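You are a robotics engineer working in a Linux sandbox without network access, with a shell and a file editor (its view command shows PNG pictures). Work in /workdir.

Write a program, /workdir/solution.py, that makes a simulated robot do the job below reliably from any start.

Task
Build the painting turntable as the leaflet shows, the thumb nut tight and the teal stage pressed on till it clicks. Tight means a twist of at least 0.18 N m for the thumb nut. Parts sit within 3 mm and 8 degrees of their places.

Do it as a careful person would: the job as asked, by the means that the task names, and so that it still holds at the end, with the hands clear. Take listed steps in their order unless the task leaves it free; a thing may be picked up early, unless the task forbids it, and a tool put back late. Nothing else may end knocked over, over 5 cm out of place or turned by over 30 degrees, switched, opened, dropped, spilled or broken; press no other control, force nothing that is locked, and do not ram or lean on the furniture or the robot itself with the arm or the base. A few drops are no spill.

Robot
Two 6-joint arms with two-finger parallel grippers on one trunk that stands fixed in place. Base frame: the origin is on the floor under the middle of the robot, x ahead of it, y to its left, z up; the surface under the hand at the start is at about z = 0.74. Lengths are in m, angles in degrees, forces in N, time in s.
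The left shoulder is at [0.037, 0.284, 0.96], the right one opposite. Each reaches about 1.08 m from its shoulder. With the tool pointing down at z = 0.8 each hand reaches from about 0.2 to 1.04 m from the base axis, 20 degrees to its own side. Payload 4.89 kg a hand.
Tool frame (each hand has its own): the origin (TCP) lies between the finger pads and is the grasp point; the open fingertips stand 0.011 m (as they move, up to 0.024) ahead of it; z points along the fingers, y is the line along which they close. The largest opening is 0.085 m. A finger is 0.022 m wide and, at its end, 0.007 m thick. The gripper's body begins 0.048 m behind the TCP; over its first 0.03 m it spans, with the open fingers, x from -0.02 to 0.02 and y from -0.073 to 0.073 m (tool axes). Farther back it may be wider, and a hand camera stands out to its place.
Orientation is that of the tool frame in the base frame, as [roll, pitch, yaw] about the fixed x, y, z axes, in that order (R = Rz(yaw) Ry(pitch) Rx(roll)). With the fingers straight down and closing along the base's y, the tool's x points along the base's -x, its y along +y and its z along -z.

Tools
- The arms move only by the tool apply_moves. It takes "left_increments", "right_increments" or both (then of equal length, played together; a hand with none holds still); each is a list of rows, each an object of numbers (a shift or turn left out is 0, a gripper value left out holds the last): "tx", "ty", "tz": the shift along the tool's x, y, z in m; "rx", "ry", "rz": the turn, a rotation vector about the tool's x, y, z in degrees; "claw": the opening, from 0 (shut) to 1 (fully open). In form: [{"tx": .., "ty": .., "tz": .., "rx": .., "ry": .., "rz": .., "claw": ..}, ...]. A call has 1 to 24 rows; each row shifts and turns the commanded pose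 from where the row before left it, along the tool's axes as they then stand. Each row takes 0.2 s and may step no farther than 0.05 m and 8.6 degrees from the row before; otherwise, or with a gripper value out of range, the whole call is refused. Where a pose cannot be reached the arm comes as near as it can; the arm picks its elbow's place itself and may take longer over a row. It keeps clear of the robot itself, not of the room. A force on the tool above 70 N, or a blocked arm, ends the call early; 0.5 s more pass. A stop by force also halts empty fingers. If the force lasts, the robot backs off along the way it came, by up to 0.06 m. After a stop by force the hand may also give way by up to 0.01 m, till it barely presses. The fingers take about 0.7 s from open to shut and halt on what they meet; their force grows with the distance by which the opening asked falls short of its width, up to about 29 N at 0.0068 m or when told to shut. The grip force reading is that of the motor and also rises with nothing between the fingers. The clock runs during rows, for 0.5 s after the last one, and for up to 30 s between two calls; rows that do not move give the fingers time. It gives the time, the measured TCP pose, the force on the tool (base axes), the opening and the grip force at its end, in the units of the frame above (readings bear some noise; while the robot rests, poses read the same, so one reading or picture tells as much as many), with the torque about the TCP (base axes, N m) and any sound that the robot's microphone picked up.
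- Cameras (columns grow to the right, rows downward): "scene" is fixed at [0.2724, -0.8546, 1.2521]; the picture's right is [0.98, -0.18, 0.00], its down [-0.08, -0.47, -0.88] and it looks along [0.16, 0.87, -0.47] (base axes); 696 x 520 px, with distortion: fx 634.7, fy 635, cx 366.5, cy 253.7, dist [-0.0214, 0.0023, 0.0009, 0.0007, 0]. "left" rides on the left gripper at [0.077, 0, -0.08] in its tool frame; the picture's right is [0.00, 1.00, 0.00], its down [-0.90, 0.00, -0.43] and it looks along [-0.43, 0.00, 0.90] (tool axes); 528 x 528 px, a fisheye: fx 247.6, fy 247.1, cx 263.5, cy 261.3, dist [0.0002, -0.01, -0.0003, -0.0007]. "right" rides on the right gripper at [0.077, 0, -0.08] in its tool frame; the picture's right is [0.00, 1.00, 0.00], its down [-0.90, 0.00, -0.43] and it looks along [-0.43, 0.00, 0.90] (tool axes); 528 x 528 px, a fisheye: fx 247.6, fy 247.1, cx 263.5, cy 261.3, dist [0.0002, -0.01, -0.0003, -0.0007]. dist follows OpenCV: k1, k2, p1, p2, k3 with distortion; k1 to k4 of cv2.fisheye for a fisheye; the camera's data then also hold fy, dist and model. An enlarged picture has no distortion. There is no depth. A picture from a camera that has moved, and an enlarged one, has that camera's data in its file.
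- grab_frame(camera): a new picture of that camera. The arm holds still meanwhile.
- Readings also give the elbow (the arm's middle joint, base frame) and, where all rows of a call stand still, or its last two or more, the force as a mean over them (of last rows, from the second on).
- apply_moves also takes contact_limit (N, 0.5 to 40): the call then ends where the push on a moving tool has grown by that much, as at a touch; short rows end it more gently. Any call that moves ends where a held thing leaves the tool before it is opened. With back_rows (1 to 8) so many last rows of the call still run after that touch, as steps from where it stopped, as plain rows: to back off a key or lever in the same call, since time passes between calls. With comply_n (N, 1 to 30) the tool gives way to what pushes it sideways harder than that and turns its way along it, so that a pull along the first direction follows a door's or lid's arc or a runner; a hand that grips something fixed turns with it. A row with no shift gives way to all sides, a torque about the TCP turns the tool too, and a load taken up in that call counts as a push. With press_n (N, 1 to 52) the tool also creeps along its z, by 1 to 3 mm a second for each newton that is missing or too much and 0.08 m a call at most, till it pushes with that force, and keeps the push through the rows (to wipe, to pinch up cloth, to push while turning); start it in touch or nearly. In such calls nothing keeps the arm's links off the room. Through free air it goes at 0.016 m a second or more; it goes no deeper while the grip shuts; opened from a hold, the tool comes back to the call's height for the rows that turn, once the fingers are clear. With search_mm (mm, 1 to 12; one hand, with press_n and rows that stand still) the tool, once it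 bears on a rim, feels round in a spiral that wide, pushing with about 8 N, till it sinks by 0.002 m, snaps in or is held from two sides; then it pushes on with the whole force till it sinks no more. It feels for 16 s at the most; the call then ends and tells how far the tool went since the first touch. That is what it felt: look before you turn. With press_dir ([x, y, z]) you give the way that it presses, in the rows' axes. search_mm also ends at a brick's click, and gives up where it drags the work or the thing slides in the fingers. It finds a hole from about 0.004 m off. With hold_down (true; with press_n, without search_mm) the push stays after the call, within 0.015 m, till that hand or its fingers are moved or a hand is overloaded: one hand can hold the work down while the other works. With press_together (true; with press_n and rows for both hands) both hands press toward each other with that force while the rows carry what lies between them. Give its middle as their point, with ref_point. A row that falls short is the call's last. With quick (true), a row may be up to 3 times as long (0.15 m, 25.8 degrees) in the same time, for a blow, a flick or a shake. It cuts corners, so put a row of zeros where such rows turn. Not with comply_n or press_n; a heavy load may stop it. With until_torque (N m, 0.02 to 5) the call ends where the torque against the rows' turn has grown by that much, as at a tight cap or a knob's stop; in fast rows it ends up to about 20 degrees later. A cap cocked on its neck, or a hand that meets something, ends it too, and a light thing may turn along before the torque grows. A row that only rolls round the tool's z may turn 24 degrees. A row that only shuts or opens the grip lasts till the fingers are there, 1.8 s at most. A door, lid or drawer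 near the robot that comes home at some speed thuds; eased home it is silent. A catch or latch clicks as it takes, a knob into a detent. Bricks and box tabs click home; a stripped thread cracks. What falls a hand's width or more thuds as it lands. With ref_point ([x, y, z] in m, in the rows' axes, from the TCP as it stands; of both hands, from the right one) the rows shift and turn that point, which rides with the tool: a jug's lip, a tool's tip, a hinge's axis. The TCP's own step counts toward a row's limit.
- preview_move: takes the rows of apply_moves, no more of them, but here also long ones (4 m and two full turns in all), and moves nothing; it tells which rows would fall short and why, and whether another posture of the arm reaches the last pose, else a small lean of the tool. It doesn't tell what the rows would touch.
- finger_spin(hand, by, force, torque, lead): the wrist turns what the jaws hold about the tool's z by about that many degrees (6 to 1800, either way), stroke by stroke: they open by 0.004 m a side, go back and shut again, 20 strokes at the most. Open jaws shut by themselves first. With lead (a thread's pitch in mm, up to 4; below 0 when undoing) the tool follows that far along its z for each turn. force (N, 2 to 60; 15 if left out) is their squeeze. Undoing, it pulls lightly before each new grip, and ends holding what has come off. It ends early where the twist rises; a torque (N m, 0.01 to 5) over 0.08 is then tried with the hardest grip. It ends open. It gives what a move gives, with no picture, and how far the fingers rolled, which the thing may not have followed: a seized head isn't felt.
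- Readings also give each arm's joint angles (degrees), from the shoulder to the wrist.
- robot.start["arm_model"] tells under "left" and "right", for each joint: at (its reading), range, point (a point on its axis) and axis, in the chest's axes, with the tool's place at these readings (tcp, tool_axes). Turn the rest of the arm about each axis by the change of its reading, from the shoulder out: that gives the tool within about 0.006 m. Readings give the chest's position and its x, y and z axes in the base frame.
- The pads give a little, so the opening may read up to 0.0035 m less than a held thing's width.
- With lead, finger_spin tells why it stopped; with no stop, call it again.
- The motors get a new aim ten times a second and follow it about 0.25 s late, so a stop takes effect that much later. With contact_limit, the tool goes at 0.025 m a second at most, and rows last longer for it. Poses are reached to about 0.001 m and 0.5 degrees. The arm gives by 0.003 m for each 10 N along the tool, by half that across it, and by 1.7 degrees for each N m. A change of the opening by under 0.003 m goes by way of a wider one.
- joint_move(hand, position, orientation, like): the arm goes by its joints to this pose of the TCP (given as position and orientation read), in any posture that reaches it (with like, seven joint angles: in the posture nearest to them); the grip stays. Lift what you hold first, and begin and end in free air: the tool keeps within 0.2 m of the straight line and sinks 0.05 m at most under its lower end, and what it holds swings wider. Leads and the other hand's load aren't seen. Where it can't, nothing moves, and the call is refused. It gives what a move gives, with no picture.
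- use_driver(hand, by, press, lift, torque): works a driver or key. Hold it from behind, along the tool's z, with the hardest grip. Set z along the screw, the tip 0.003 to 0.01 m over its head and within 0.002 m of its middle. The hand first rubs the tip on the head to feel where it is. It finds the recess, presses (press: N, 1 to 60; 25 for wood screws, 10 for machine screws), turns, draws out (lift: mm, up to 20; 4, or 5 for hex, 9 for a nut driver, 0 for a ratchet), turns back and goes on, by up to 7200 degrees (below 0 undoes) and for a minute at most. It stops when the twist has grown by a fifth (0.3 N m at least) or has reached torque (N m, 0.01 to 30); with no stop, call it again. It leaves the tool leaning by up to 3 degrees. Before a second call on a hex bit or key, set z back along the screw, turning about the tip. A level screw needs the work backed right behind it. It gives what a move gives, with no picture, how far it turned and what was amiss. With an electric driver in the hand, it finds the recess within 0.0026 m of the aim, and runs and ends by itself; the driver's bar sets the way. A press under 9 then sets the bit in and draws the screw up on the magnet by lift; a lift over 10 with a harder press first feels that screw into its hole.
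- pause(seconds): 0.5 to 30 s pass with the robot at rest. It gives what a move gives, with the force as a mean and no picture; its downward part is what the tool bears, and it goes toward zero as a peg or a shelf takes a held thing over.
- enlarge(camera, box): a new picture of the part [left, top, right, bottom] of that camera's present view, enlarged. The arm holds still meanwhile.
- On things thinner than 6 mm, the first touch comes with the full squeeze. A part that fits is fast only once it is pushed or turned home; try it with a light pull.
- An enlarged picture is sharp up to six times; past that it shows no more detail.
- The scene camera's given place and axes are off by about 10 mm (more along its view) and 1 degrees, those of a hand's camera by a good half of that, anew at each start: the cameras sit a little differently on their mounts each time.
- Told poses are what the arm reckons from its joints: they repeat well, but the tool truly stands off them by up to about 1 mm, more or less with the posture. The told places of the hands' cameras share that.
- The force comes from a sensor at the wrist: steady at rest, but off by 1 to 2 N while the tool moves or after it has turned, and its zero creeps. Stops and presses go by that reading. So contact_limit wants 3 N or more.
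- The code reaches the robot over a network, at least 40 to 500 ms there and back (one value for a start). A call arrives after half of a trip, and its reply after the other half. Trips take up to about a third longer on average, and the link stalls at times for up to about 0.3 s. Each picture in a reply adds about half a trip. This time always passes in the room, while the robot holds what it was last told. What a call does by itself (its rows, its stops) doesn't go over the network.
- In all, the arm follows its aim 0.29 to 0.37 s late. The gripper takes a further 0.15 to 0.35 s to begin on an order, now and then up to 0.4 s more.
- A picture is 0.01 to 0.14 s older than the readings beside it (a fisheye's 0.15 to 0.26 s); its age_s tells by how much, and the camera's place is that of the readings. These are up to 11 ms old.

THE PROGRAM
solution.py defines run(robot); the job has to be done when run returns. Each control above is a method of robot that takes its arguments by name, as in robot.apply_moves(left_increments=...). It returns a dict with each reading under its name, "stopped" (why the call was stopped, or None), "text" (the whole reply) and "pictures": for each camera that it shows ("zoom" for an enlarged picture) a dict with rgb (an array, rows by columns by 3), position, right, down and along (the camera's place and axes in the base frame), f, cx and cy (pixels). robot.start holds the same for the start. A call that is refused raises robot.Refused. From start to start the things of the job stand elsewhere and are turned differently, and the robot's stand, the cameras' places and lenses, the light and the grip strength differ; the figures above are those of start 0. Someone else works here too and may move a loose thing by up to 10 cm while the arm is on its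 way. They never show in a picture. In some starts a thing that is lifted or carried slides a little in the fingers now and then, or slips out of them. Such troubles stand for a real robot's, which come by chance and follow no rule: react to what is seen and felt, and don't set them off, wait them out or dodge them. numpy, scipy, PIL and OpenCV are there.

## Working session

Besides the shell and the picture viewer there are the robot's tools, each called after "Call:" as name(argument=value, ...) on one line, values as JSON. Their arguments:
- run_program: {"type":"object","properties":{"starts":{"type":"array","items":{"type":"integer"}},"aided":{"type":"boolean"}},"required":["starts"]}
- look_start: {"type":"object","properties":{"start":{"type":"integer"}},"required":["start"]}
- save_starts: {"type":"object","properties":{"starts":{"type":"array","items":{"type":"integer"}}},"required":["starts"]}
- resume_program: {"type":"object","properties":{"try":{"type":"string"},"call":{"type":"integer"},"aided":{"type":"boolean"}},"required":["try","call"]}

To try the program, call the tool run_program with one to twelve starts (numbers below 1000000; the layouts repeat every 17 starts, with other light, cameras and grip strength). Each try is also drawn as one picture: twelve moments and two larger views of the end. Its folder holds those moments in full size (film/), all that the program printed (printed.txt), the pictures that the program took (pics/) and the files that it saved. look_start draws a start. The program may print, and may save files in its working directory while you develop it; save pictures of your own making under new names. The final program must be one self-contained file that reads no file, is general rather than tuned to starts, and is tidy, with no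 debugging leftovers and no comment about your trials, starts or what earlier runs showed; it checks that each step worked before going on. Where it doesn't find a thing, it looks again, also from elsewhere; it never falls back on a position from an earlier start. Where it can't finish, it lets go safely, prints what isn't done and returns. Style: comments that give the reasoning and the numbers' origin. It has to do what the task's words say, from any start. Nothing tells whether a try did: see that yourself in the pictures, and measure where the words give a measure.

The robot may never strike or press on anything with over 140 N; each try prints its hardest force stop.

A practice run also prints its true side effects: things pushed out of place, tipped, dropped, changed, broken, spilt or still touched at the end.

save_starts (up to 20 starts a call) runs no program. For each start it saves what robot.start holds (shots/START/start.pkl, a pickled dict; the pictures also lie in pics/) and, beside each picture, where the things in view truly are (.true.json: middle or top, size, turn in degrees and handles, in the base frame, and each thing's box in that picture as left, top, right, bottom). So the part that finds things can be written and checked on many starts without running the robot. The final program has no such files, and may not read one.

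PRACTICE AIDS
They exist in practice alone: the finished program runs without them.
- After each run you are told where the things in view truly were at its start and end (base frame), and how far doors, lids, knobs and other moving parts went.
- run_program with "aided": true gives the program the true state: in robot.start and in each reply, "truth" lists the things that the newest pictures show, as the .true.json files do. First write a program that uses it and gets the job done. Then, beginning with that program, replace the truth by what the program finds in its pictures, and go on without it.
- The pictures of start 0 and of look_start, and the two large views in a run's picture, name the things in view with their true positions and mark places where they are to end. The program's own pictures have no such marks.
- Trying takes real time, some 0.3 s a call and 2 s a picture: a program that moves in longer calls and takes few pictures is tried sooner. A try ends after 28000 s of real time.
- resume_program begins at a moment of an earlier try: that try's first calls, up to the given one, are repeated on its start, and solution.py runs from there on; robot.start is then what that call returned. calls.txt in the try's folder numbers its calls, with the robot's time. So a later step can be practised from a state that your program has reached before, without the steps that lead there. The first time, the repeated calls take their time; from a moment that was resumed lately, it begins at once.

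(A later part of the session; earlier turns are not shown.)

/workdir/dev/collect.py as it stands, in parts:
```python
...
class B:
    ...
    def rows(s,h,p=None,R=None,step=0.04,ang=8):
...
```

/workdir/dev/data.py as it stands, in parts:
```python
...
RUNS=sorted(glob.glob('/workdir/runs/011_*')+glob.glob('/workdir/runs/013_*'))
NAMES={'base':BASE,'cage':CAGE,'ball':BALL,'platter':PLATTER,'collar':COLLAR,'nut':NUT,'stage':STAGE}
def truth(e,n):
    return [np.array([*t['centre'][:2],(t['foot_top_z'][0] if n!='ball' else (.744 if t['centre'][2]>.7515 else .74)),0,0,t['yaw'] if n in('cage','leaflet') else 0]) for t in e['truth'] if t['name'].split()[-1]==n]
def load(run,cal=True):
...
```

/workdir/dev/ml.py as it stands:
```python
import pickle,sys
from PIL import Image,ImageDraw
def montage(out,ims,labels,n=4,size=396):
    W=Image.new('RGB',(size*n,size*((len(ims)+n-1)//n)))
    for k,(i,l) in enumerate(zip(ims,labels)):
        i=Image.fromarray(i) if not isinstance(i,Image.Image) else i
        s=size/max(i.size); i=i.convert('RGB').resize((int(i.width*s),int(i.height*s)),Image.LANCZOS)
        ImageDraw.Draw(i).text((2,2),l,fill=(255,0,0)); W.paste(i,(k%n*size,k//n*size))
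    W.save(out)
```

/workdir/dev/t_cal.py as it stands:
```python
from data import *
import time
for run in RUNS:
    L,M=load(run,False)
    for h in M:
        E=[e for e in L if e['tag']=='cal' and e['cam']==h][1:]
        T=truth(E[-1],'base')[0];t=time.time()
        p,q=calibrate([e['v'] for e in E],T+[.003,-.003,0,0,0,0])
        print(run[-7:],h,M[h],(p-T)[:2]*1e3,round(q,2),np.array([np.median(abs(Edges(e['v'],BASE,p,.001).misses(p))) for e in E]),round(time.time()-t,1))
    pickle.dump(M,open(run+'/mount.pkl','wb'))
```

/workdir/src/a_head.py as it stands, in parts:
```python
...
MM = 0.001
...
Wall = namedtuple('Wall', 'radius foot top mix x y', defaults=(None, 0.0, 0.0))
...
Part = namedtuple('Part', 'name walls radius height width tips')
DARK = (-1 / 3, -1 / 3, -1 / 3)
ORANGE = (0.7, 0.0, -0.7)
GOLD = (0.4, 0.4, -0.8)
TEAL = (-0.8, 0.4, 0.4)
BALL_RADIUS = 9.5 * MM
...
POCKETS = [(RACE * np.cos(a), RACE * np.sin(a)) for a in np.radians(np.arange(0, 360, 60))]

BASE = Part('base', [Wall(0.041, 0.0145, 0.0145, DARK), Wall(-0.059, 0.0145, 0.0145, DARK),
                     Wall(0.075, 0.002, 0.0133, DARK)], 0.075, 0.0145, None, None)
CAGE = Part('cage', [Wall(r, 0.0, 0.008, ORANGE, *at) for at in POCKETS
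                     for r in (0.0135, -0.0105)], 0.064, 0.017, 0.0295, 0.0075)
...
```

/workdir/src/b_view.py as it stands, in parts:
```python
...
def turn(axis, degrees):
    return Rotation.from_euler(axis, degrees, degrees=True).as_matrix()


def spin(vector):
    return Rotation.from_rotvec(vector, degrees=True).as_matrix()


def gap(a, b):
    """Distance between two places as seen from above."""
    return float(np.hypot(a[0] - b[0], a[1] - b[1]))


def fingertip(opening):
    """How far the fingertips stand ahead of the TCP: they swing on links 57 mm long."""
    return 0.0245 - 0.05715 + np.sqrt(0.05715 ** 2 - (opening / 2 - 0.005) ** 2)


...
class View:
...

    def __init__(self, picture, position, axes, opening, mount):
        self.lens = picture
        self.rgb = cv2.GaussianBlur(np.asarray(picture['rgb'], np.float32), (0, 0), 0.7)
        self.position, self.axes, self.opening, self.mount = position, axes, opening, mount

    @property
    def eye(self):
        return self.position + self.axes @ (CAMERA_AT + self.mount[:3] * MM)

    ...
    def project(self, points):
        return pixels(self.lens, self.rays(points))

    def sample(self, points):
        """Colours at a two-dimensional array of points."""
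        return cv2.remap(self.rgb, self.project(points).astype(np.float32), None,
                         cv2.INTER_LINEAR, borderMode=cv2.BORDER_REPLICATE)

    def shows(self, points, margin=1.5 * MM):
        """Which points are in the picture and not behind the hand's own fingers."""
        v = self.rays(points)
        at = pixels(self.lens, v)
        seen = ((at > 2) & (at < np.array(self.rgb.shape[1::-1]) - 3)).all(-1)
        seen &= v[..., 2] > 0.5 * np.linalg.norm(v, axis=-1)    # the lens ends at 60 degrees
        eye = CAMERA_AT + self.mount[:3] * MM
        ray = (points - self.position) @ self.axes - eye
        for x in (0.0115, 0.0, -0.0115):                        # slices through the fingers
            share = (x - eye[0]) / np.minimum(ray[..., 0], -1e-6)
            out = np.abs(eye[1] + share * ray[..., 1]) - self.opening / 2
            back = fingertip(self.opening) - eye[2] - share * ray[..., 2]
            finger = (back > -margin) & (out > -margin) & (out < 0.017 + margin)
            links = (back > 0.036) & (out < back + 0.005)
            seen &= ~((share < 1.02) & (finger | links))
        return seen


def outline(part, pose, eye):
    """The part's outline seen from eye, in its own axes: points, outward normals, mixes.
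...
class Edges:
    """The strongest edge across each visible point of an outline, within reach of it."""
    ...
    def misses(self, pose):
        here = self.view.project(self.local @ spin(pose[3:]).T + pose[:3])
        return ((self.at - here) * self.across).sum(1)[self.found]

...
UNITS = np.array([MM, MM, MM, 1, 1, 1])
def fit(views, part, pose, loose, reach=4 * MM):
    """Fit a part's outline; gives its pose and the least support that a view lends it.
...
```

View /workdir/m1.png

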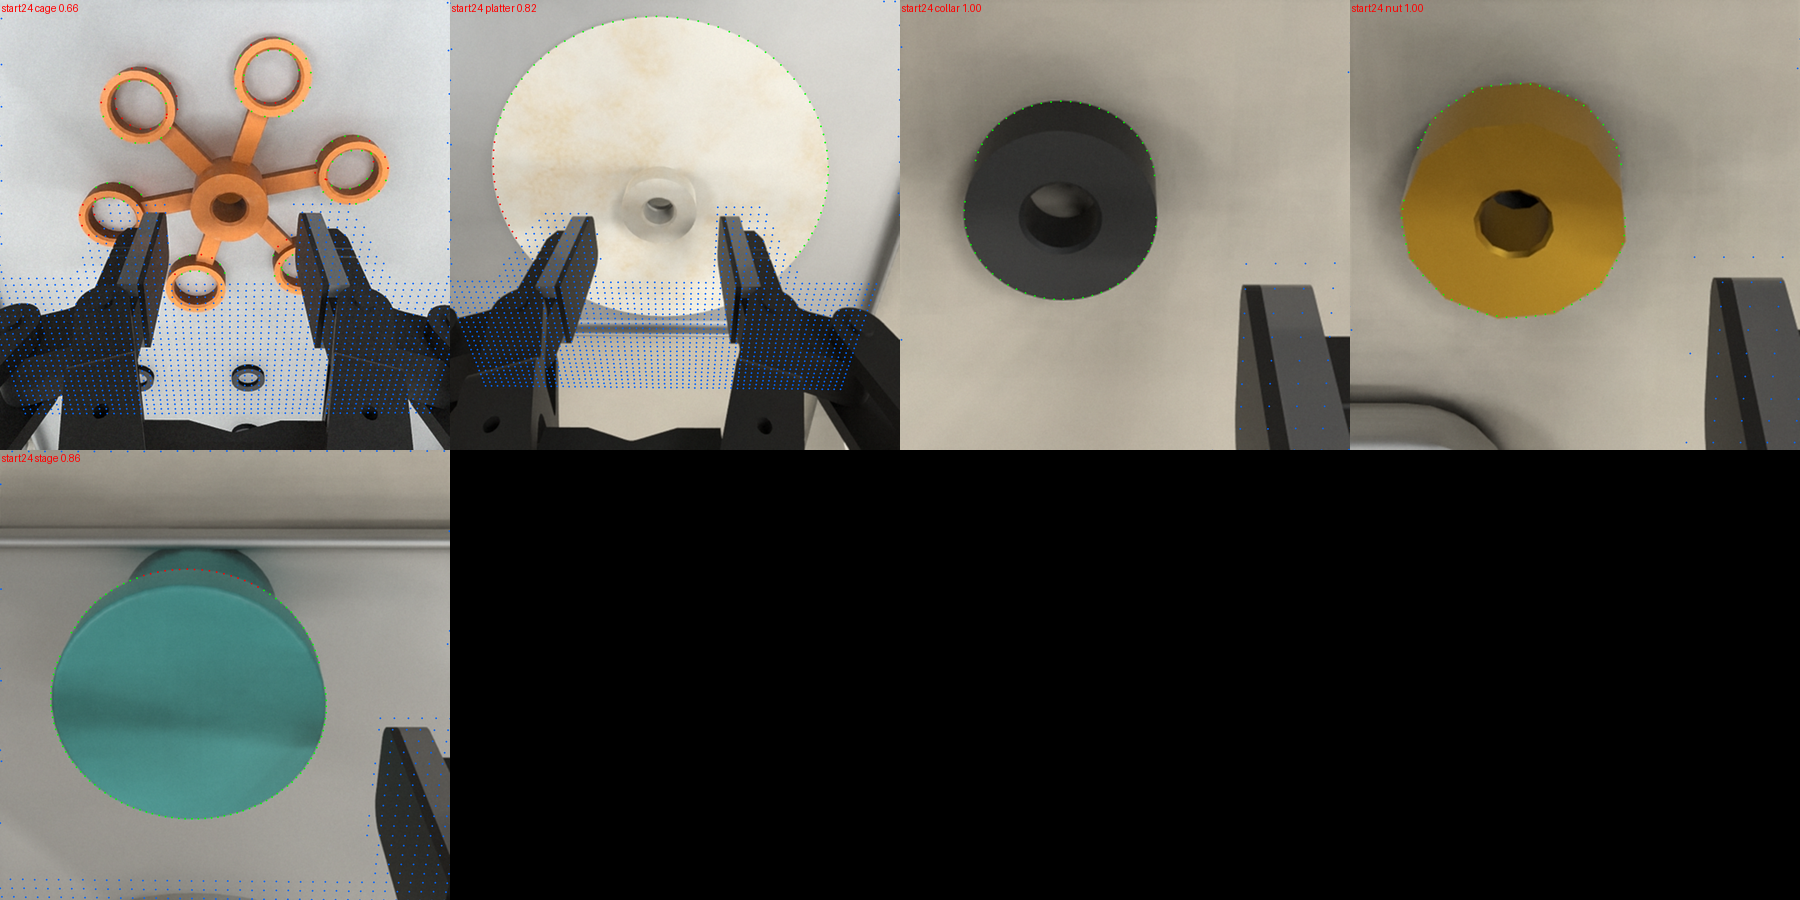

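```bash
cd /workdir && python3 - <<'E'
s=open('src/b_view.py').read()
old=s[s.index("        for x in (0.0115, 0.0, -0.0115):"):s.index("        return seen\n")]
new='''        for x in (0.02, 0.0115, 0.0, -0.0115):                  # slices through the gripper
            share = (x - eye[0]) / np.minimum(ray[..., 0], -1e-6)
            out = np.abs(eye[1] + share * ray[..., 1]) - self.opening / 2
            back = fingertip(self.opening) - eye[2] - share * ray[..., 2]
            finger = (back > -margin) & (out > -margin) & (out < 0.017 + margin) & (x < 0.02)
            inner = np.interp(back, (0.036, 0.065, 0.066), (0, -self.opening / 3, -1))
            links = (back > 0.036) & (out > inner - margin) & (out < back + 0.005)
            seen &= ~((share < 1.02) & (finger | links))
'''
open('src/b_view.py','w').write(s.replace(old,new))
s=open('src/a_head.py').read()
s=s.replace('0.0145','0.014').replace('0.0133','0.0128')
open('src/a_head.py','w').write(s)
E
cat > dev/t_dim.py <<'E'
from data import *
import collections
G=collections.defaultdict(list)
for run in RUNS:
    L,M=load(run)
    for i,e in enumerate(L):
        if e['tag']=='cal' and e['v'].position[2]<1:
            G['base'].append(([e['v']],fit([e['v']],BASE,truth(e,'base')[0],[5,5,0,0,0,0],.003)[0]))
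        if not e['tag'].endswith('_hover'): continue
        n=e['tag'][:-6];part=NAMES[n];v=e['v'];v0=L[i-1]['v']
        T=min(truth(e,n),key=lambda t:gap(t,v.position))
        if gap(T,v.position)>.01 or n=='ball': continue
        b,q=fit([v0,v],part,T,[5,5,0,0,0,5*(part is CAGE)],.003)
        if q>.5: G[n].append(([v0,v],b))
    for n in G:
        for k,(V,p) in enumerate(G[n]):
            if isinstance(V[0],View):
                E=[Edges(v,NAMES[n],p,.001) for v in V]
                for e in E:
                    l,nn,_=outline(NAMES[n],p,e.view.eye);e.seen=e.view.shows(l@spin(p[3:]).T+p[:3])
                G[n][k]=(E,p)
    for e in L: e['v'].rgb=np.zeros((528,528,0));e['v'].lens={k:v for k,v in e['pic'].items() if k!='rgb'}
def mk(n,d):
    P=NAMES[n];m=len(d)//3
    return P._replace(walls=[w._replace(radius=w.radius+d[i%m*3]*MM,foot=w.foot+d[i%m*3+1]*MM*(w.foot!=w.top),top=w.top+d[i%m*3+2]*MM*(w.foot!=w.top)) for i,w in enumerate(P.walls)])
for n,S in G.items():
    m=3*{'cage':2}.get(n,len(NAMES[n].walls));rows=[];rhs=[]
    for E,p in S:
        def f(d,q):
            o=[]
            for e in E:
                e.local=outline(mk(n,d),p,e.view.eye)[0]
                if len(e.local)!=len(e.seen): raise SystemExit('count '+n)
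                e.local=e.local[e.seen];o.append(e.misses(p+q*UNITS))
            return np.concatenate(o)
        r=f(np.zeros(m),np.zeros(6));w=1/np.sqrt(1+(r/.25)**2)
        sg=np.ones(m);sg[::3]=[np.sign(x.radius) for x in NAMES[n].walls[:m//3]]
        Jd=np.array([(f(np.eye(m)[i]*.001*sg,np.zeros(6))-r)/.001*sg[i] for i in range(m)]).T
        Jp=np.array([(f(np.zeros(m),np.eye(6)[i]*.01)-r)/.01 for i in (0,1,2)]).T
        Jd=np.c_[Jd,Jp[:,2]];Jp=Jp[:,:2]
        A=Jp*w[:,None];Pj=np.eye(len(r))-A@np.linalg.pinv(A)
        rows.append(Pj@(Jd*w[:,None]));rhs.append(-Pj@(r*w))
    A=np.vstack(rows);b=np.concatenate(rhs)
    print(n,len(S),'rms',b.std().round(3))
    for name,keep in(('all',np.ones(m+1)),('z fixed',np.r_[np.ones(m),0]),('foot fixed',np.r_[[1,0,1]*(m//3),1]),('z,foot fixed',np.r_[[1,0,1]*(m//3),0])):
        B=A*keep;x=np.linalg.solve(B.T@B+np.eye(m+1)*.05,B.T@b);print('   ',name,x,(b-B@x).std().round(3))
E
python3 dev/t_cal.py >/dev/null; python3 dev/t_dim.py
```

```text
base 130 rms 0.079
    all [-0.09  0.    0.   -0.03  0.    0.   -0.    3.7  -0.02  0.03] 0.071
    z fixed [-0.09  0.    0.   -0.04  0.    0.    0.01  3.69 -0.01  0.  ] 0.071
    foot fixed [-0.08  0.    0.   -0.05  0.    0.   -0.01  0.    0.03 -0.05] 0.078
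    z,foot fixed [-0.09  0.    0.   -0.04  0.    0.   -0.02  0.    0.03  0.  ] 0.078
cage 10 rms 0.168
    all [ 0.02  0.04  0.01  0.19  0.7  -0.64  0.12] 0.153
    z fixed [ 0.02  0.16  0.13  0.19  0.82 -0.52  0.  ] 0.153
    foot fixed [ 0.08  0.   -0.47  0.12  0.   -0.83  0.48] 0.158
    z,foot fixed [ 0.03  0.   -0.01  0.03  0.   -0.28  0.  ] 0.165
platter 12 rms 0.118
    all [-0.04  2.19 -1.03  1.16] 0.114
    z fixed [-0.04  2.99  0.12  0.  ] 0.114
    foot fixed [-0.04  0.   -2.19  2.32] 0.115
    z,foot fixed [-0.04  0.    0.11  0.  ] 0.117
collar 13 rms 0.089
    all [-0.   -0.01  0.01 -0.01] 0.089
    z fixed [-0.   -0.02 -0.    0.  ] 0.089
    foot fixed [-0.    0.    0.02 -0.02] 0.089
    z,foot fixed [-0.    0.    0.01  0.  ] 0.089
stage 12 rms 0.105
    all [-0.2  -0.58  0.24 -0.35] 0.103
    z fixed [-0.2  -0.93 -0.11  0.  ] 0.103
    foot fixed [-0.2   0.    0.81 -0.92] 0.103
    z,foot fixed [-0.24  0.    0.29  0.  ] 0.109
nut 11 rms 0.119
    all [-0.1   0.04  0.06  0.1 ] 0.128
    z fixed [-0.1   0.14  0.15  0.  ] 0.128
    foot fixed [-0.1   0.    0.02  0.14] 0.128
    z,foot fixed [-0.1   0.    0.08  0.  ] 0.129
```

```bash
cd /workdir && python3 - <<'E'
s=open('src/a_head.py').read()
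s=s[:s.index("BASE = Part(")]+'''BASE = Part('base', [Wall(0.0409, 0.014, 0.014, DARK), Wall(-0.059, 0.014, 0.014, DARK),
                     Wall(0.075, 0.0057, 0.0128, DARK)], 0.075, 0.014, None, None)
CAGE = Part('cage', [Wall(*ring, ORANGE, *at) for at in POCKETS
                     for ring in ((0.0135, 0.0, 0.008), (-0.0103, 0.0007, 0.0074))],
            0.064, 0.017, 0.0295, 0.0075)
BALL = Part('ball', [], BALL_RADIUS, 0.019, 0.019, 0.005)
PLATTER = Part('platter', [Wall(0.07497, 0.002, 0.005)], 0.075, 0.017, 0.032, 0.0065)
COLLAR = Part('collar', [Wall(0.012, 0.0, 0.009, DARK)], 0.012, 0.009, 0.024, 0.002)
NUT = Part('thumb nut', [Wall(0.0137, 0.0, 0.012, GOLD)], 0.014, 0.012, 0.028, 0.003)
STAGE = Part('stage', [Wall(0.0278, 0.039, 0.048, TEAL)], 0.028, 0.048, 0.056, 0.032)

'''
open('src/a_head.py','w').write(s)
E
python3 dev/t_cal.py >/dev/null
cat > dev/t_plan.py <<'E'
from data import *
ims=[];lab=[]
xs=np.arange(.18,1.05,.001);ys=np.arange(-.65,.6,.001)
for run in [RUNS[i] for i in (2,3,10)]:
    L,M=load(run);S=[]
    P=np.stack([*np.meshgrid(xs,ys,indexing='ij'),np.full((len(xs),len(ys)),.751)],-1)
    for e in L[:6]:
        c=e['v'].sample(P);c[~e['v'].shows(P)]=np.nan;S.append(c)
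    ims+=[np.nan_to_num(x).astype(np.uint8) for x in (S[0],S[2],np.nanmedian(S,0))];lab+=[run[-7:]]*3
W=np.vstack([np.hstack(ims[i:i+3]) for i in(0,3,6)])
cv2.imwrite('/workdir/m1.png',cv2.resize(W,None,fx=.52,fy=.52,interpolation=cv2.INTER_AREA)[...,::-1])
E
time python3 dev/t_plan.py 2>/dev/null
```

```text
real	0m7.397s
user	0m6.906s
sys	0m0.776s
```

View /workdir/m1.png

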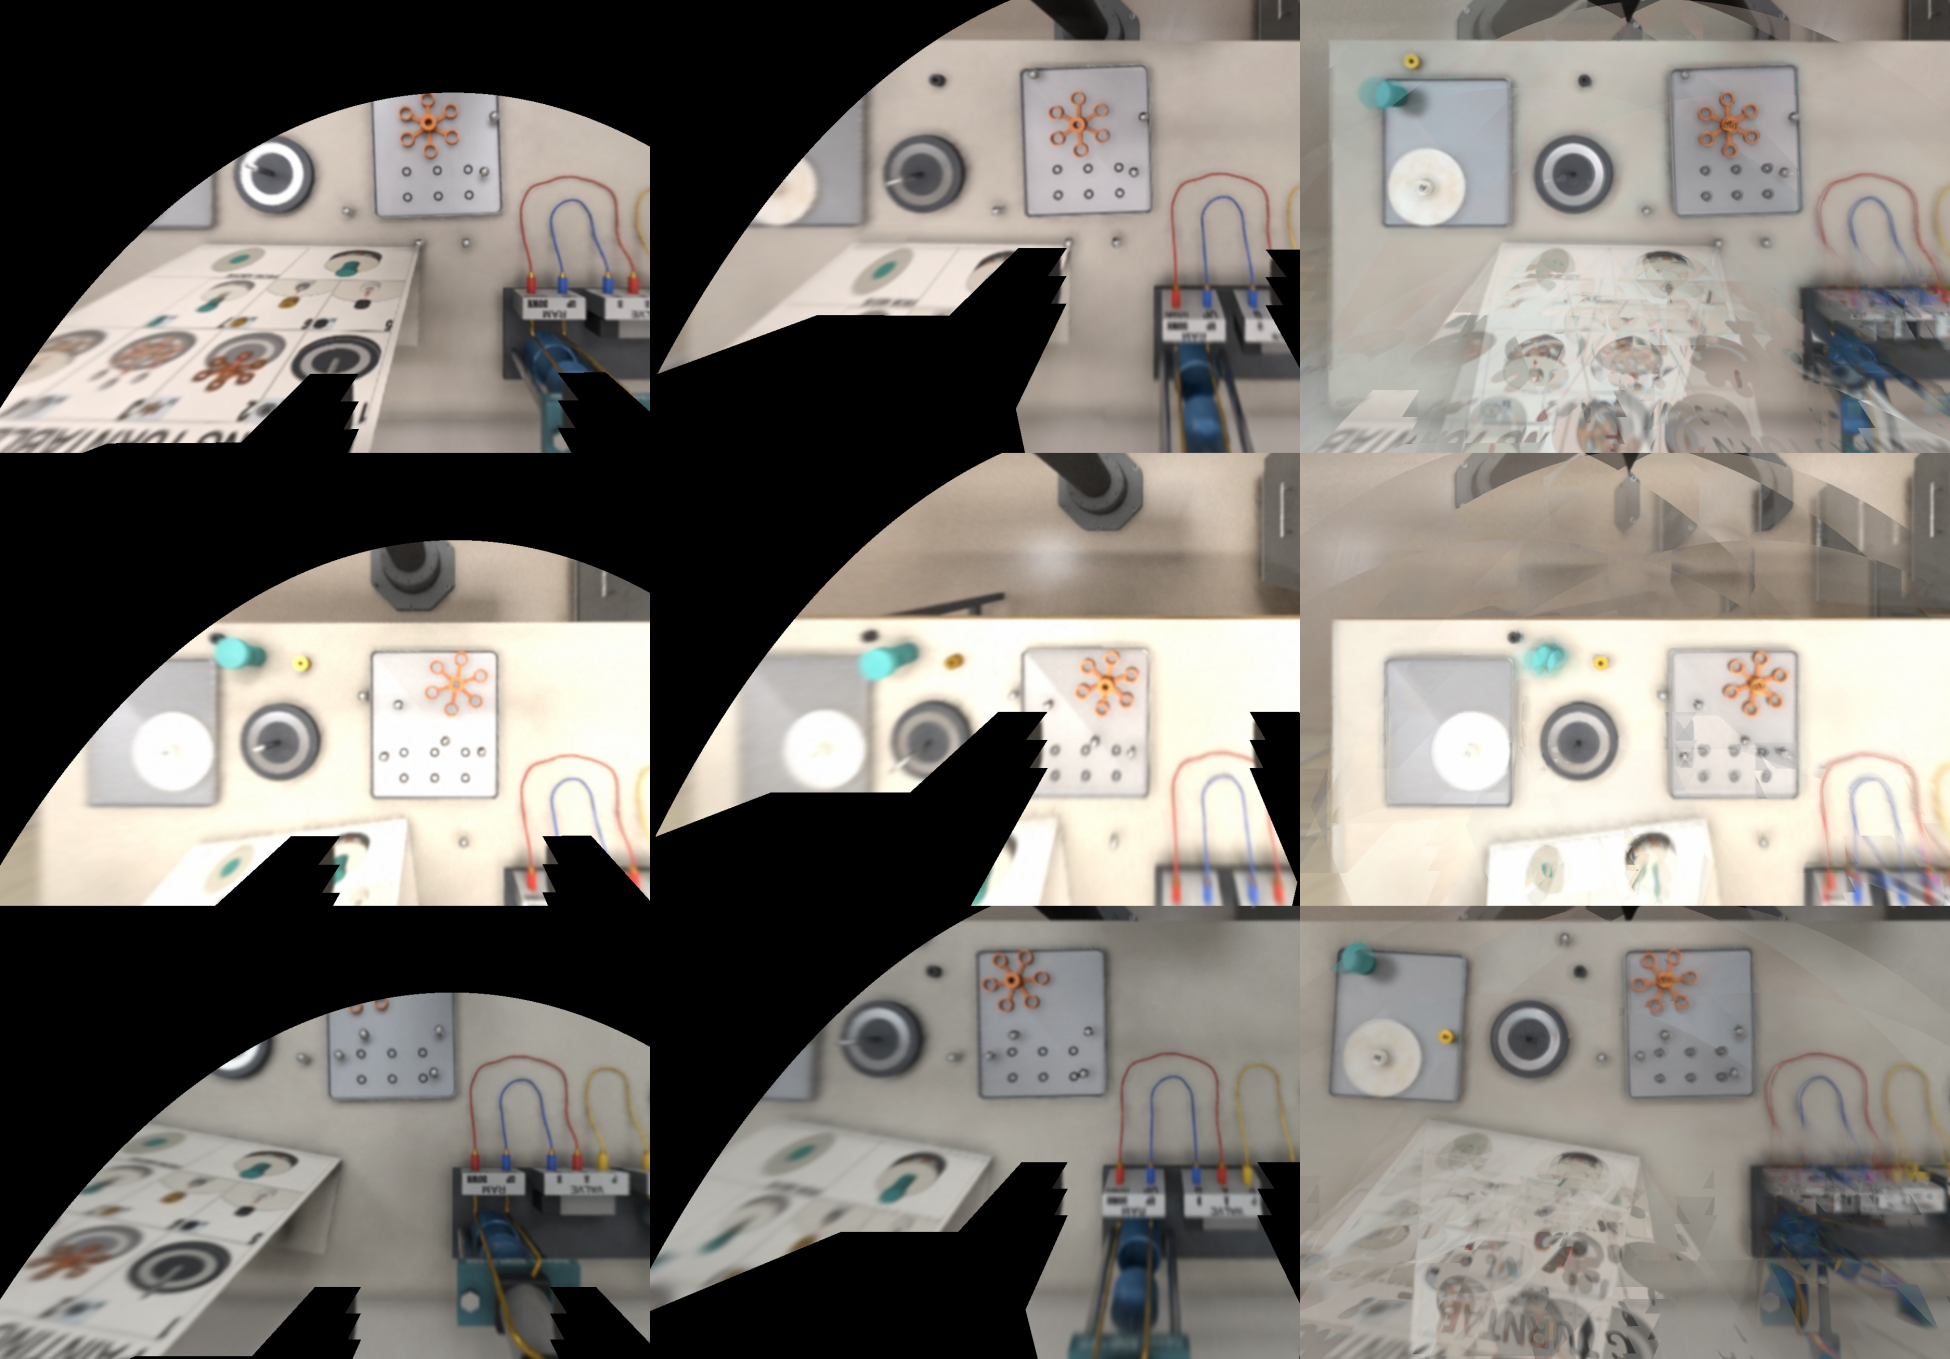

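```bash
cd /workdir && cat > dev/t_crop.py <<'E'
from data import *
g=np.arange(-.03,.03,.0005);rows=[]
for run in RUNS:
    L,M=load(run);row=[];row2=[]
    for e in L:
        if e['tag']!='ball_look': continue
        T=min(truth(e,'ball'),key=lambda t:gap(t,e['v'].position))
        P=np.stack([*np.meshgrid(g,g,indexing='ij'),np.full((len(g),len(g)),.0095)],-1)+T[:3];S=[]
        for s in L[:6]:
            c=s['v'].sample(P);c[~s['v'].shows(P)]=np.nan
            if np.isfinite(c).all() and gap(s['v'].eye,T)<.42: S.append(c)
        row.append(np.mean(S,0) if S else np.zeros(P.shape));row2.append(e['v'].sample(P))
    rows.append(np.hstack(row+row2))
cv2.imwrite('/workdir/m1.png',np.vstack(rows)[...,::-1])
E
time python3 dev/t_crop.py 2>/dev/null
```

```text
real	0m2.563s
user	0m2.462s
sys	0m0.279s
```

View /workdir/m1.png

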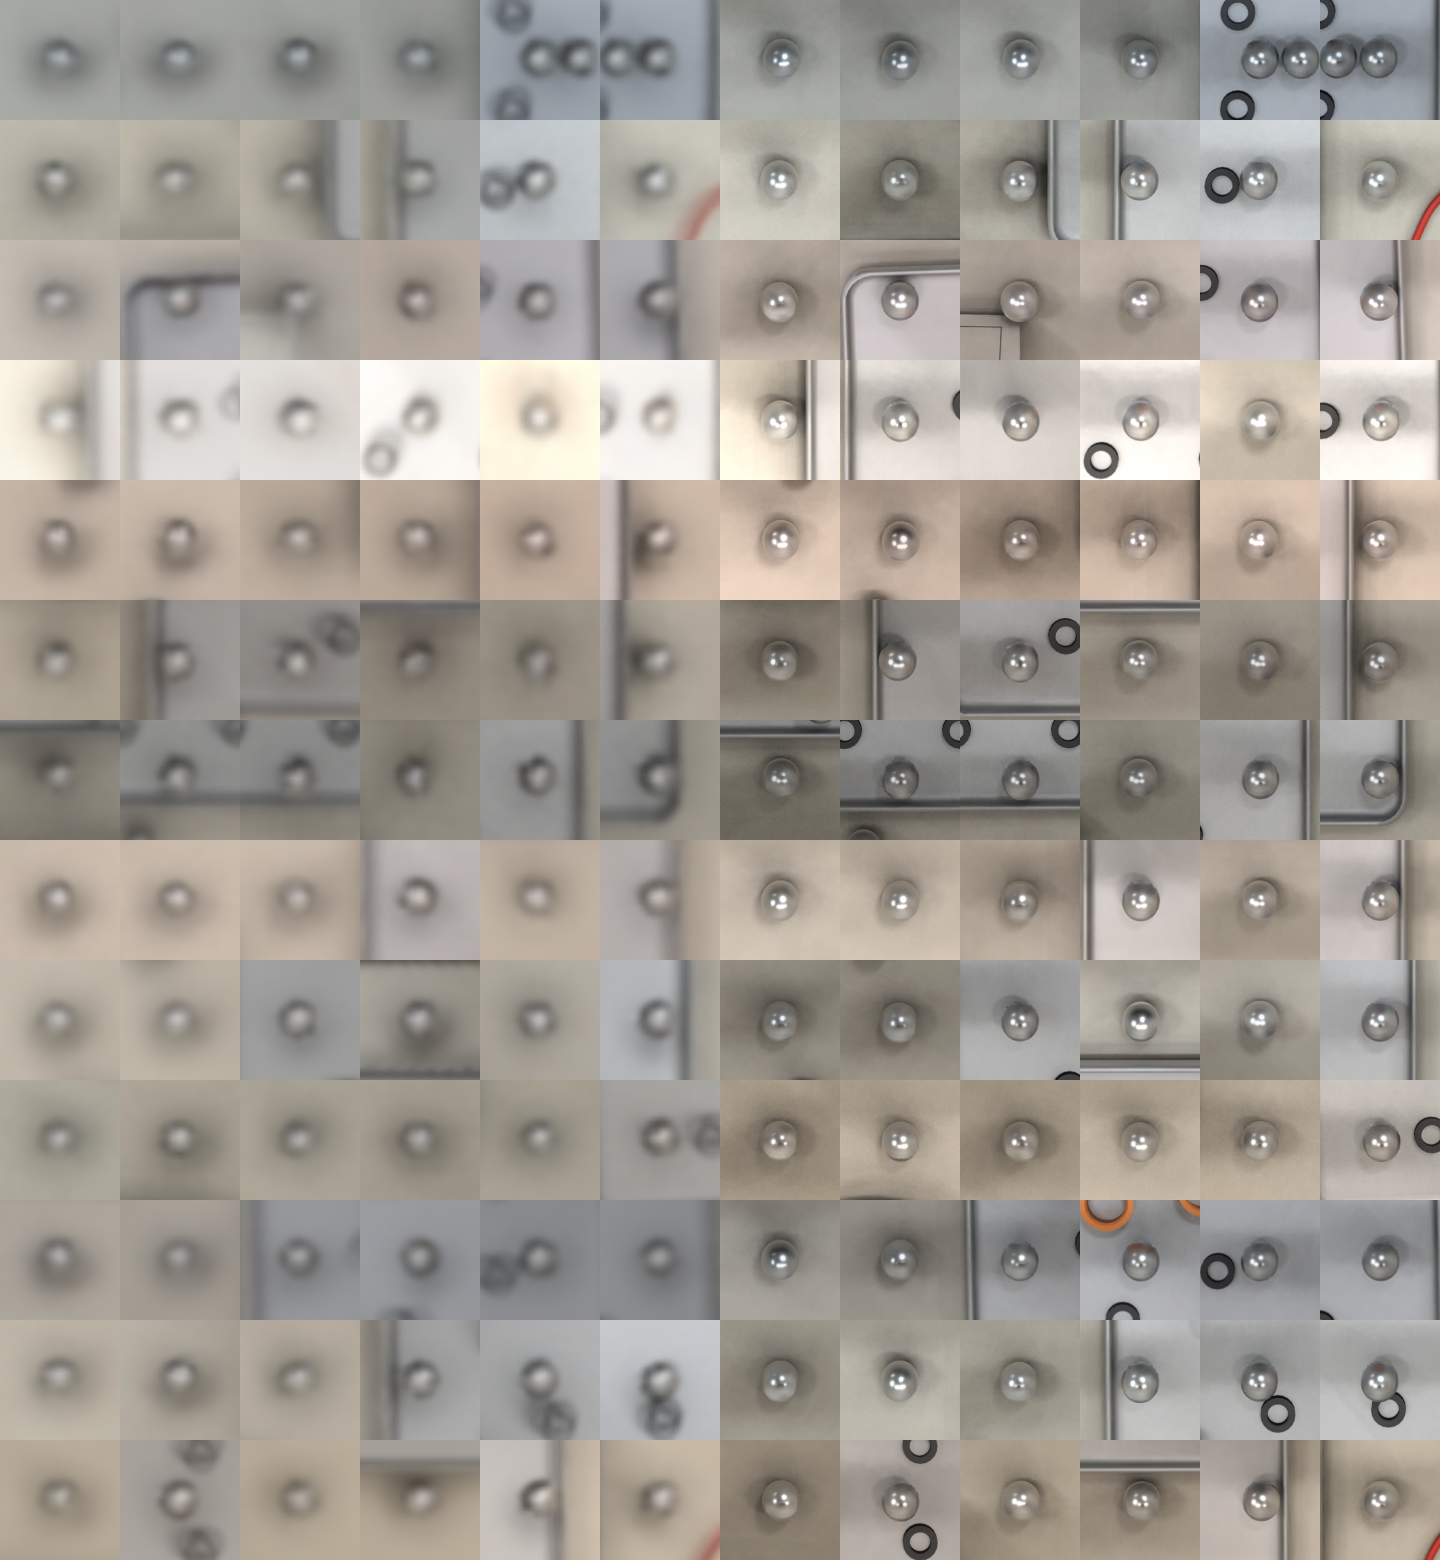

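```bash
cd /workdir && cat > src/c_find.py <<'E'

# ------------------------------------------------------------------------------------------
# Finding things
# ------------------------------------------------------------------------------------------

WORK_AREA = (0.19, -0.66, 1.08, 0.60)       # what the two arms reach of the table


def around(place, reach):
    return place[0] - reach, place[1] - reach, place[0] + reach, place[1] + reach


def ramp(x, zero, one):
    return np.clip((x - zero) / (one - zero), 0, 1).astype(np.float32)


def blur(image, sigma):
    return cv2.GaussianBlur(image.astype(np.float32), (0, 0), sigma)


class Leaflet:
    """The leaflet's stand. It is in the hands' way, and its print looks like the parts."""

    HALF_WIDTH, HEIGHT, DEPTH, SLOPE = 0.21, 0.265, 0.193, np.tan(np.radians(35))

    def __init__(self, views):
        """Finds the leaning plane on which the fine detail of all views falls together."""
        step = 3 * MM
        x, y = np.meshgrid(np.arange(0.4, 1.15, step), np.arange(-0.65, 0.6, step), indexing='ij')
        agreement = np.zeros(x.shape, np.float32)
        details = []
        for view in views:
            grey = np.log(view.rgb.mean(2) + 20)
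            details.append(np.tanh((blur(grey, 0.7) - blur(grey, 2.5)) / 0.04))
        for height in np.arange(0.015, self.HEIGHT, 0.014):
            points = np.dstack([x + height * self.SLOPE, y, 0 * x + TABLE + height])
            seen = np.array([view.sample(points, detail) * view.shows(points, 4 * MM)
                             for view, detail in zip(views, details)])
            agreement += seen.sum(0) ** 2 - (seen ** 2).sum(0)
        along = np.arange(-self.HALF_WIDTH, self.HALF_WIDTH + 1e-6, step) / step
        found = []
        for yaw in np.arange(-25, 25.1, 0.5):
            rows = np.arange(-35, 36)[:, None] + along * np.tan(np.radians(yaw))
            score = cv2.filter2D(agreement, -1, ramp(np.abs(rows), 1.5, 0),
                                 borderType=cv2.BORDER_CONSTANT)
            found.append((score.max(), x.flat[score.argmax()], y.flat[score.argmax()], yaw))
        _, *foot, yaw = max(found)
        self.foot, self.axes = np.array([*foot, TABLE]), turn('z', yaw)

    def distance(self, points):
        """How far points are from the wedge that the stand fills."""
        back, side, up = np.moveaxis((points - self.foot) @ self.axes, -1, 0)
        face = (up * self.SLOPE - back) / np.hypot(1, self.SLOPE)
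        outside = np.maximum.reduce([face, -back, back - self.DEPTH, up - self.HEIGHT, 0 * up])
        return np.hypot(outside, np.maximum(np.abs(side) - self.HALF_WIDTH, 0))

    def hides(self, points, eye):
        points, eye = (points - self.foot) @ self.axes, (eye - self.foot) @ self.axes
        normal = np.array([1, 0, -self.SLOPE])
        share = (eye @ normal) / (eye @ normal - np.maximum(points @ normal, 0))
        hit = eye + share[..., None] * (points - eye)
        return (points @ normal > 0.008) & (np.abs(hit[..., 1]) < self.HALF_WIDTH)


class Plan:
    """Views flattened onto a level plane and blended; what lies off that plane blurs away.

    Colours are relative to each view's typical colour, which takes out exposure and cast.
    """

    def __init__(self, views, height, area, step, leaflet=None):
        x, y = np.meshgrid(np.arange(area[0], area[2], step), np.arange(area[1], area[3], step),
                           indexing='ij')
        self.points, self.step = np.dstack([x, y, 0 * x + height]), step
        total, weights = np.full(self.points.shape, 1e-6), np.full(x.shape, 1e-6)
        for view in views:
            seen = view.shows(self.points, 3 * MM)
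            if leaflet:
                seen &= ~leaflet.hides(self.points, view.eye)
            inset = cv2.distanceTransform(seen.astype(np.uint8), cv2.DIST_L2, 3) * step
            # A view's sharpness on the plane falls quickly with distance and slant.
            weight = ramp(inset, 0, 0.02) / ((self.points - view.eye) ** 2).sum(2) ** 2
            total += view.sample(self.points) / view.typical * weight[..., None]
            weights += weight
        self.seen = weights > 1e-3
        self.rgb = (total / weights[..., None]).astype(np.float32)
        self.grey = self.rgb.mean(2)

    def ring(self, image, inner, outer, harmonic=None):
        """The mean of an image over a ring round each point; radii in mm."""
        reach = int(outer * MM / self.step) + 1
        dx, dy = np.mgrid[-reach:reach + 1, -reach:reach + 1]
        radius = np.hypot(dx, dy) * self.step / MM
        kernel = ((radius >= inner) & (radius <= outer)).astype(np.float32)
        kernel /= kernel.sum()
        if harmonic:
            kernel *= harmonic(6 * np.arctan2(dy, dx))
        return cv2.filter2D(image, -1, kernel)

    def spokes(self, image, radius, count):
        """The image at count places on a circle round each point; radius in mm."""
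        shifts = radius * MM / self.step * np.exp(2j * np.pi * np.arange(count) / count)
        return np.array([cv2.warpAffine(image, np.array([[1, 0, s.real], [0, 1, s.imag]]),
                                        image.shape[::-1], borderMode=cv2.BORDER_REPLICATE)
                         for s in shifts])

    def tinted(self, hue, spread):
        hsv = cv2.cvtColor(self.rgb, cv2.COLOR_RGB2HSV)
        return ramp(np.abs(hsv[..., 0] - hue), spread + 6, spread) * ramp(hsv[..., 1], 0.12, 0.28)

    def likeness(self, part):
        """How much each point looks like the part's middle (1 is a clear find), and its yaw."""
        yaw = np.zeros(self.grey.shape)
        light = np.log(blur(self.grey, 1.5 * MM / self.step) + 0.02)
        if part is BASE:                    # dark in the middle and at the rim, light outside
            outside = self.ring(light, 84, 94)
            score = np.minimum(outside - self.ring(light, 62, 72),
                               outside - self.ring(light, 10, 36)) / 0.7
        elif part is CAGE:                  # orange, six times round
            orange = self.tinted(23, 12)
            six = self.ring(orange, 20, 63, np.cos) + 1j * self.ring(orange, 20, 63, np.sin)
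            score = np.abs(six) / 0.25 * self.ring(orange, 7, 14)
            yaw = np.degrees(np.angle(six)) / 6
        elif part is BALL:                  # a glint with a darker, but not black, rim all round
            rim = np.sort(self.spokes(light, 8, 12), axis=0)
            black = ramp(self.ring(light, 14, 20) - self.ring(light, 5, 8), 0.3, 0.5)
            score = (self.ring(light, 0, 3.5) - (rim[-2] + rim[5]) / 2) / 0.2 * (1 - black)
            score *= ramp(self.ring(self.tinted(35, 25), 5, 13), 0.35, 0.2)
        elif part is PLATTER:               # a step down to the outside, all round
            steps = self.spokes(light, 71, 36) - self.spokes(light, 78, 36)
            score = np.clip(steps / 0.04, -1, 1).mean(0) * ramp(self.ring(light, 20, 70), -0.4, -0.1)
        elif part is COLLAR:
            score = (np.median(self.spokes(light, 21, 12), axis=0)
                     - self.spokes(light, 9, 8).max(0)) / 0.9
        elif part is NUT:
            gold = self.tinted(49, 15)
            score = self.ring(gold, 6, 12) - 1.5 * self.ring(gold, 20, 26)
        else:
            teal = self.tinted(175, 20)
            score = (self.ring(teal, 0, 27) - 0.5 * self.ring(teal, 29, 36)
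                     - self.ring(teal, 50, 60))
        return score * self.seen, yaw


def candidates(views, part, area, floor=(TABLE + PAN) / 2, leaflet=None, least=0.3):
    """Likely poses of a part that stands on the floor given, each with its score, best first."""
    face = {'cage': 0.006, 'platter': 0.005, 'ball': 0.012}.get(part.name, part.height)
    step = float(np.clip((area[3] - area[1]) / 400, 0.7 * MM, 1.5 * MM))
    plan = Plan(views, floor + face, area, step * (1.7 if part.radius > 0.05 else 1), leaflet)
    score, yaw = plan.likeness(part)
    score = blur(score, 0.8)
    peaks = (score == ndimage.maximum_filter(score, int(2.4 * part.radius / plan.step)))
    found = [(float(score[at]), np.array([*plan.points[at][:2], floor, 0, 0, yaw[at]]))
             for at in zip(*np.nonzero(peaks & (score > least)))]
    return sorted(found, key=lambda item: -item[0])

E
python3 - <<'E'
s=open('/workdir/src/b_view.py').read()
s=s.replace('''    def sample(self, points):
        """Colours at a two-dimensional array of points."""
        return cv2.remap(self.rgb, self.project(points).astype(np.float32), None,
                         cv2.INTER_LINEAR, borderMode=cv2.BORDER_REPLICATE)
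''','''    def sample(self, points, image=None):
        """The picture, or an image made from it, at a two-dimensional array of points."""
        return cv2.remap(self.rgb if image is None else image,
                         self.project(points).astype(np.float32), None,
                         cv2.INTER_LINEAR, borderMode=cv2.BORDER_REPLICATE)
''')
s=s.replace('''opening, mount

''','''opening, mount
        # The typical colour is that of the table and the pans: not dark, and nearly grey.
        some = self.rgb[::6, ::6].reshape(-1, 3) + 1
        some = some[some.min(1) > 0.5 * np.percentile(some.min(1), 90)]
        self.typical = np.median(some, axis=0)

''')
open('/workdir/src/b_view.py','w').write(s)
E
cat > dev/t_det.py <<'E'
from data import *
import time
for run in RUNS:
    L,M=load(run,False);V=[e['v'] for e in L[:6]]
    C=candidates(V,BASE,WORK_AREA,TABLE);T=[t for e in L[:6] for t in truth(e,'base')][0]
    o=f"{run[-2:]} base {gap(C[0][1],T)*1e3:.0f}mm {[round(c[0],2) for c in C[:2]]}"
    L,M=load(run);V=[e['v'] for e in L[:6]];t0=time.time()
    lf=Leaflet(V);T=[t for e in L for t in truth(e,'leaflet')][0]
    d=(lf.foot-T[:3])@turn('z',T[5]+90)
    o+=f" leaf {d[:2]*1e3} {np.degrees(np.arctan2(lf.axes[1,0],lf.axes[0,0]))-T[5]-90:.1f} t{time.time()-t0:.1f}\n  ";t0=time.time()
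    pickle.dump((lf.foot,lf.axes),open(run+'/leaf.pkl','wb'))
    for n,part in list(NAMES.items())[1:]:
        C=candidates(V,part,WORK_AREA,leaflet=lf,least=.15);T=[t for e in L[:6] for t in truth(e,n)]
        D=[min(gap(c[1],t) for t in T) for c in C]
        o+=f" {n} {[round(c[0],2) for c,d in zip(C,D) if d<.008]} e{max([d for d in D if d<.008]+[0])*1e3:.0f} x{[(round(c[0],2),*c[1][:2].round(2).tolist()) for c,d in zip(C,D) if d>=.008][:1+(n=='ball')]}"
    print(o.replace(', ',','),f't{time.time()-t0:.1f}')
E
python3 dev/t_det.py
```

```text
18 base 9mm [0.66,0.49] leaf [-117.46  -70.24] -2.5 t2.1
   cage [0.69] e3 x[] ball [1.07,0.99,0.98,0.97,0.89,0.63] e2 x[(1.39,0.23,0.59),(0.93,0.85,0.53)] platter [1.0] e3 x[(0.51,0.95,0.3)] collar [0.6] e1 x[(0.88,0.88,0.06)] nut [0.99] e5 x[(0.26,0.97,0.6)] stage [0.9] e1 x[] t3.8
24 base 707mm [0.72,0.47] leaf [-114.12   -6.01] -1.0 t2.1
   cage [0.72] e3 x[] ball [0.94,0.91,0.9,0.67,0.6,0.59] e4 x[(1.4,0.2,0.59),(0.87,0.49,-0.04)] platter [1.0] e3 x[(0.63,0.68,0.33)] collar [0.66] e1 x[(0.63,1.03,0.45)] nut [1.0] e2 x[(0.38,0.97,0.58)] stage [0.9] e1 x[(0.35,0.92,0.56)] t4.1
26 base 8mm [0.7,0.52] leaf [-106.95   -3.87] 1.0 t2.2
   cage [0.75] e1 x[] ball [1.06,0.93,0.87,0.77,0.61,0.6] e3 x[(1.37,0.21,0.56),(0.76,0.79,0.36)] platter [1.0] e3 x[(0.57,0.65,0.5)] collar [0.65] e2 x[(1.11,0.19,-0.02)] nut [1.0] e3 x[(0.37,0.66,0.6)] stage [0.96] e1 x[(0.42,1.05,0.51)] t4.0
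28 base 12mm [0.71,0.36] leaf [-527.72  149.43] -7.0 t2.3
   cage [0.59] e3 x[] ball [0.28] e3 x[(1.14,0.34,0.56),(0.91,0.3,0.56)] platter [0.99] e2 x[(0.53,0.89,0.5)] collar [0.59] e1 x[(0.48,0.75,-0.14)] nut [] e0 x[(0.79,0.63,0.23)] stage [0.84] e4 x[(0.25,0.94,-0.18)] t4.1
19 base 7mm [0.69,0.41] leaf [-111.9     4.91] -2.0 t2.2
   cage [0.7] e3 x[] ball [1.07,0.95,0.89,0.82,0.82,0.7] e4 x[(1.0,0.47,-0.06),(0.93,0.73,0.53)] platter [1.0] e1 x[(0.54,0.63,0.33)] collar [0.62] e1 x[(1.11,0.19,-0.02)] nut [1.0] e1 x[(0.61,1.08,0.57)] stage [0.96] e1 x[(0.48,1.0,0.43)] t4.0
20 base 7mm [0.81,0.47] leaf [-113.7    3.1] -1.5 t2.3
   cage [0.74] e2 x[] ball [1.05,1.04,0.7,0.68,0.65,0.6] e4 x[(0.74,0.91,0.59),(0.71,0.84,0.59)] platter [1.0] e2 x[(0.67,0.99,-0.43)] collar [0.72] e1 x[(0.48,0.19,-0.02)] nut [1.0] e2 x[(0.16,0.81,0.48)] stage [0.95] e1 x[] t4.3
21 base 3mm [0.61,0.49] leaf [-109.06    1.71] 0.5 t2.3
   cage [0.74] e3 x[] ball [1.2,0.96,0.8,0.78,0.62,0.58] e5 x[(1.15,0.25,0.58),(1.0,0.21,0.58)] platter [1.0] e3 x[(0.56,0.77,0.33)] collar [0.64] e6 x[(0.63,0.19,-0.02)] nut [1.0] e2 x[(0.2,1.05,0.51)] stage [0.91] e1 x[(0.21,0.78,-0.07)] t4.2
22 base 769mm [0.71,0.63] leaf [-106.39   -9.32] 1.0 t2.3
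   cage [0.74] e2 x[] ball [0.95,0.9,0.71,0.65,0.63,0.59] e4 x[(1.27,0.2,0.54),(0.8,0.79,0.46)] platter [1.0] e5 x[(0.58,0.65,0.45)] collar [0.57] e2 x[(0.3,0.78,0.28)] nut [0.99] e1 x[(0.52,0.73,0.56)] stage [0.96] e1 x[(0.43,1.0,0.53)] t4.1
25 base 12mm [0.65,0.34] leaf [-110.11   12.08] -1.5 t2.3
   cage [0.68] e1 x[] ball [1.14,0.93,0.8,0.8,0.8,0.74] e3 x[(0.98,0.73,0.53),(0.98,0.19,0.58)] platter [1.0] e3 x[(0.65,0.63,0.33)] collar [0.65] e3 x[(1.07,0.19,-0.02)] nut [1.0] e4 x[(0.66,1.08,0.57)] stage [0.96] e2 x[(0.47,1.0,0.43)] t3.9
27 base 650mm [0.72,0.67] leaf [-106.84  -29.42] 0.0 t2.3
   cage [0.72] e1 x[] ball [0.97,0.89,0.72,0.71,0.65,0.58] e2 x[(1.35,0.49,0.0),(0.86,0.82,0.48)] platter [1.0] e2 x[(0.6,0.59,0.11)] collar [0.57] e3 x[(0.43,0.91,0.06)] nut [1.0] e1 x[(0.42,0.85,0.6)] stage [0.91] e2 x[(0.51,0.94,0.57)] t4.0
30 base 6mm [0.8,0.4] leaf [-107.46   10.5 ] 0.0 t2.2
   cage [0.71] e2 x[] ball [0.93,0.83,0.8,0.79,0.75,0.72] e2 x[(0.72,0.73,0.24),(0.71,0.73,0.4)] platter [1.0] e2 x[(0.6,0.6,0.4)] collar [0.61] e1 x[(0.77,0.19,-0.02)] nut [1.0] e1 x[(0.59,0.67,0.6)] stage [0.9] e1 x[(0.37,0.86,0.41)] t3.9
32 base 12mm [0.72,0.4] leaf [-114.      7.94] -1.5 t2.0
   cage [0.7] e0 x[] ball [0.99,0.96,0.88,0.72,0.65,0.65] e2 x[(0.78,0.73,0.58),(0.66,0.73,0.5)] platter [1.0] e3 x[(0.58,0.61,0.38)] collar [0.58] e1 x[(0.37,0.19,-0.01)] nut [1.0] e1 x[(0.32,0.77,0.55)] stage [0.87] e2 x[(0.54,1.01,0.49)] t3.7
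33 base 5mm [0.53,0.45] leaf [-106.91  -23.63] 0.0 t2.1
   cage [0.76] e1 x[] ball [1.04,1.03,0.96,0.75,0.65,0.53] e2 x[(0.87,0.73,0.58),(0.76,0.73,0.53)] platter [1.0] e1 x[(0.53,0.63,0.33)] collar [0.61] e2 x[(0.7,0.19,-0.02)] nut [1.0] e2 x[(0.62,1.06,0.56)] stage [0.97] e1 x[(0.52,0.99,0.43)] t4.0
```

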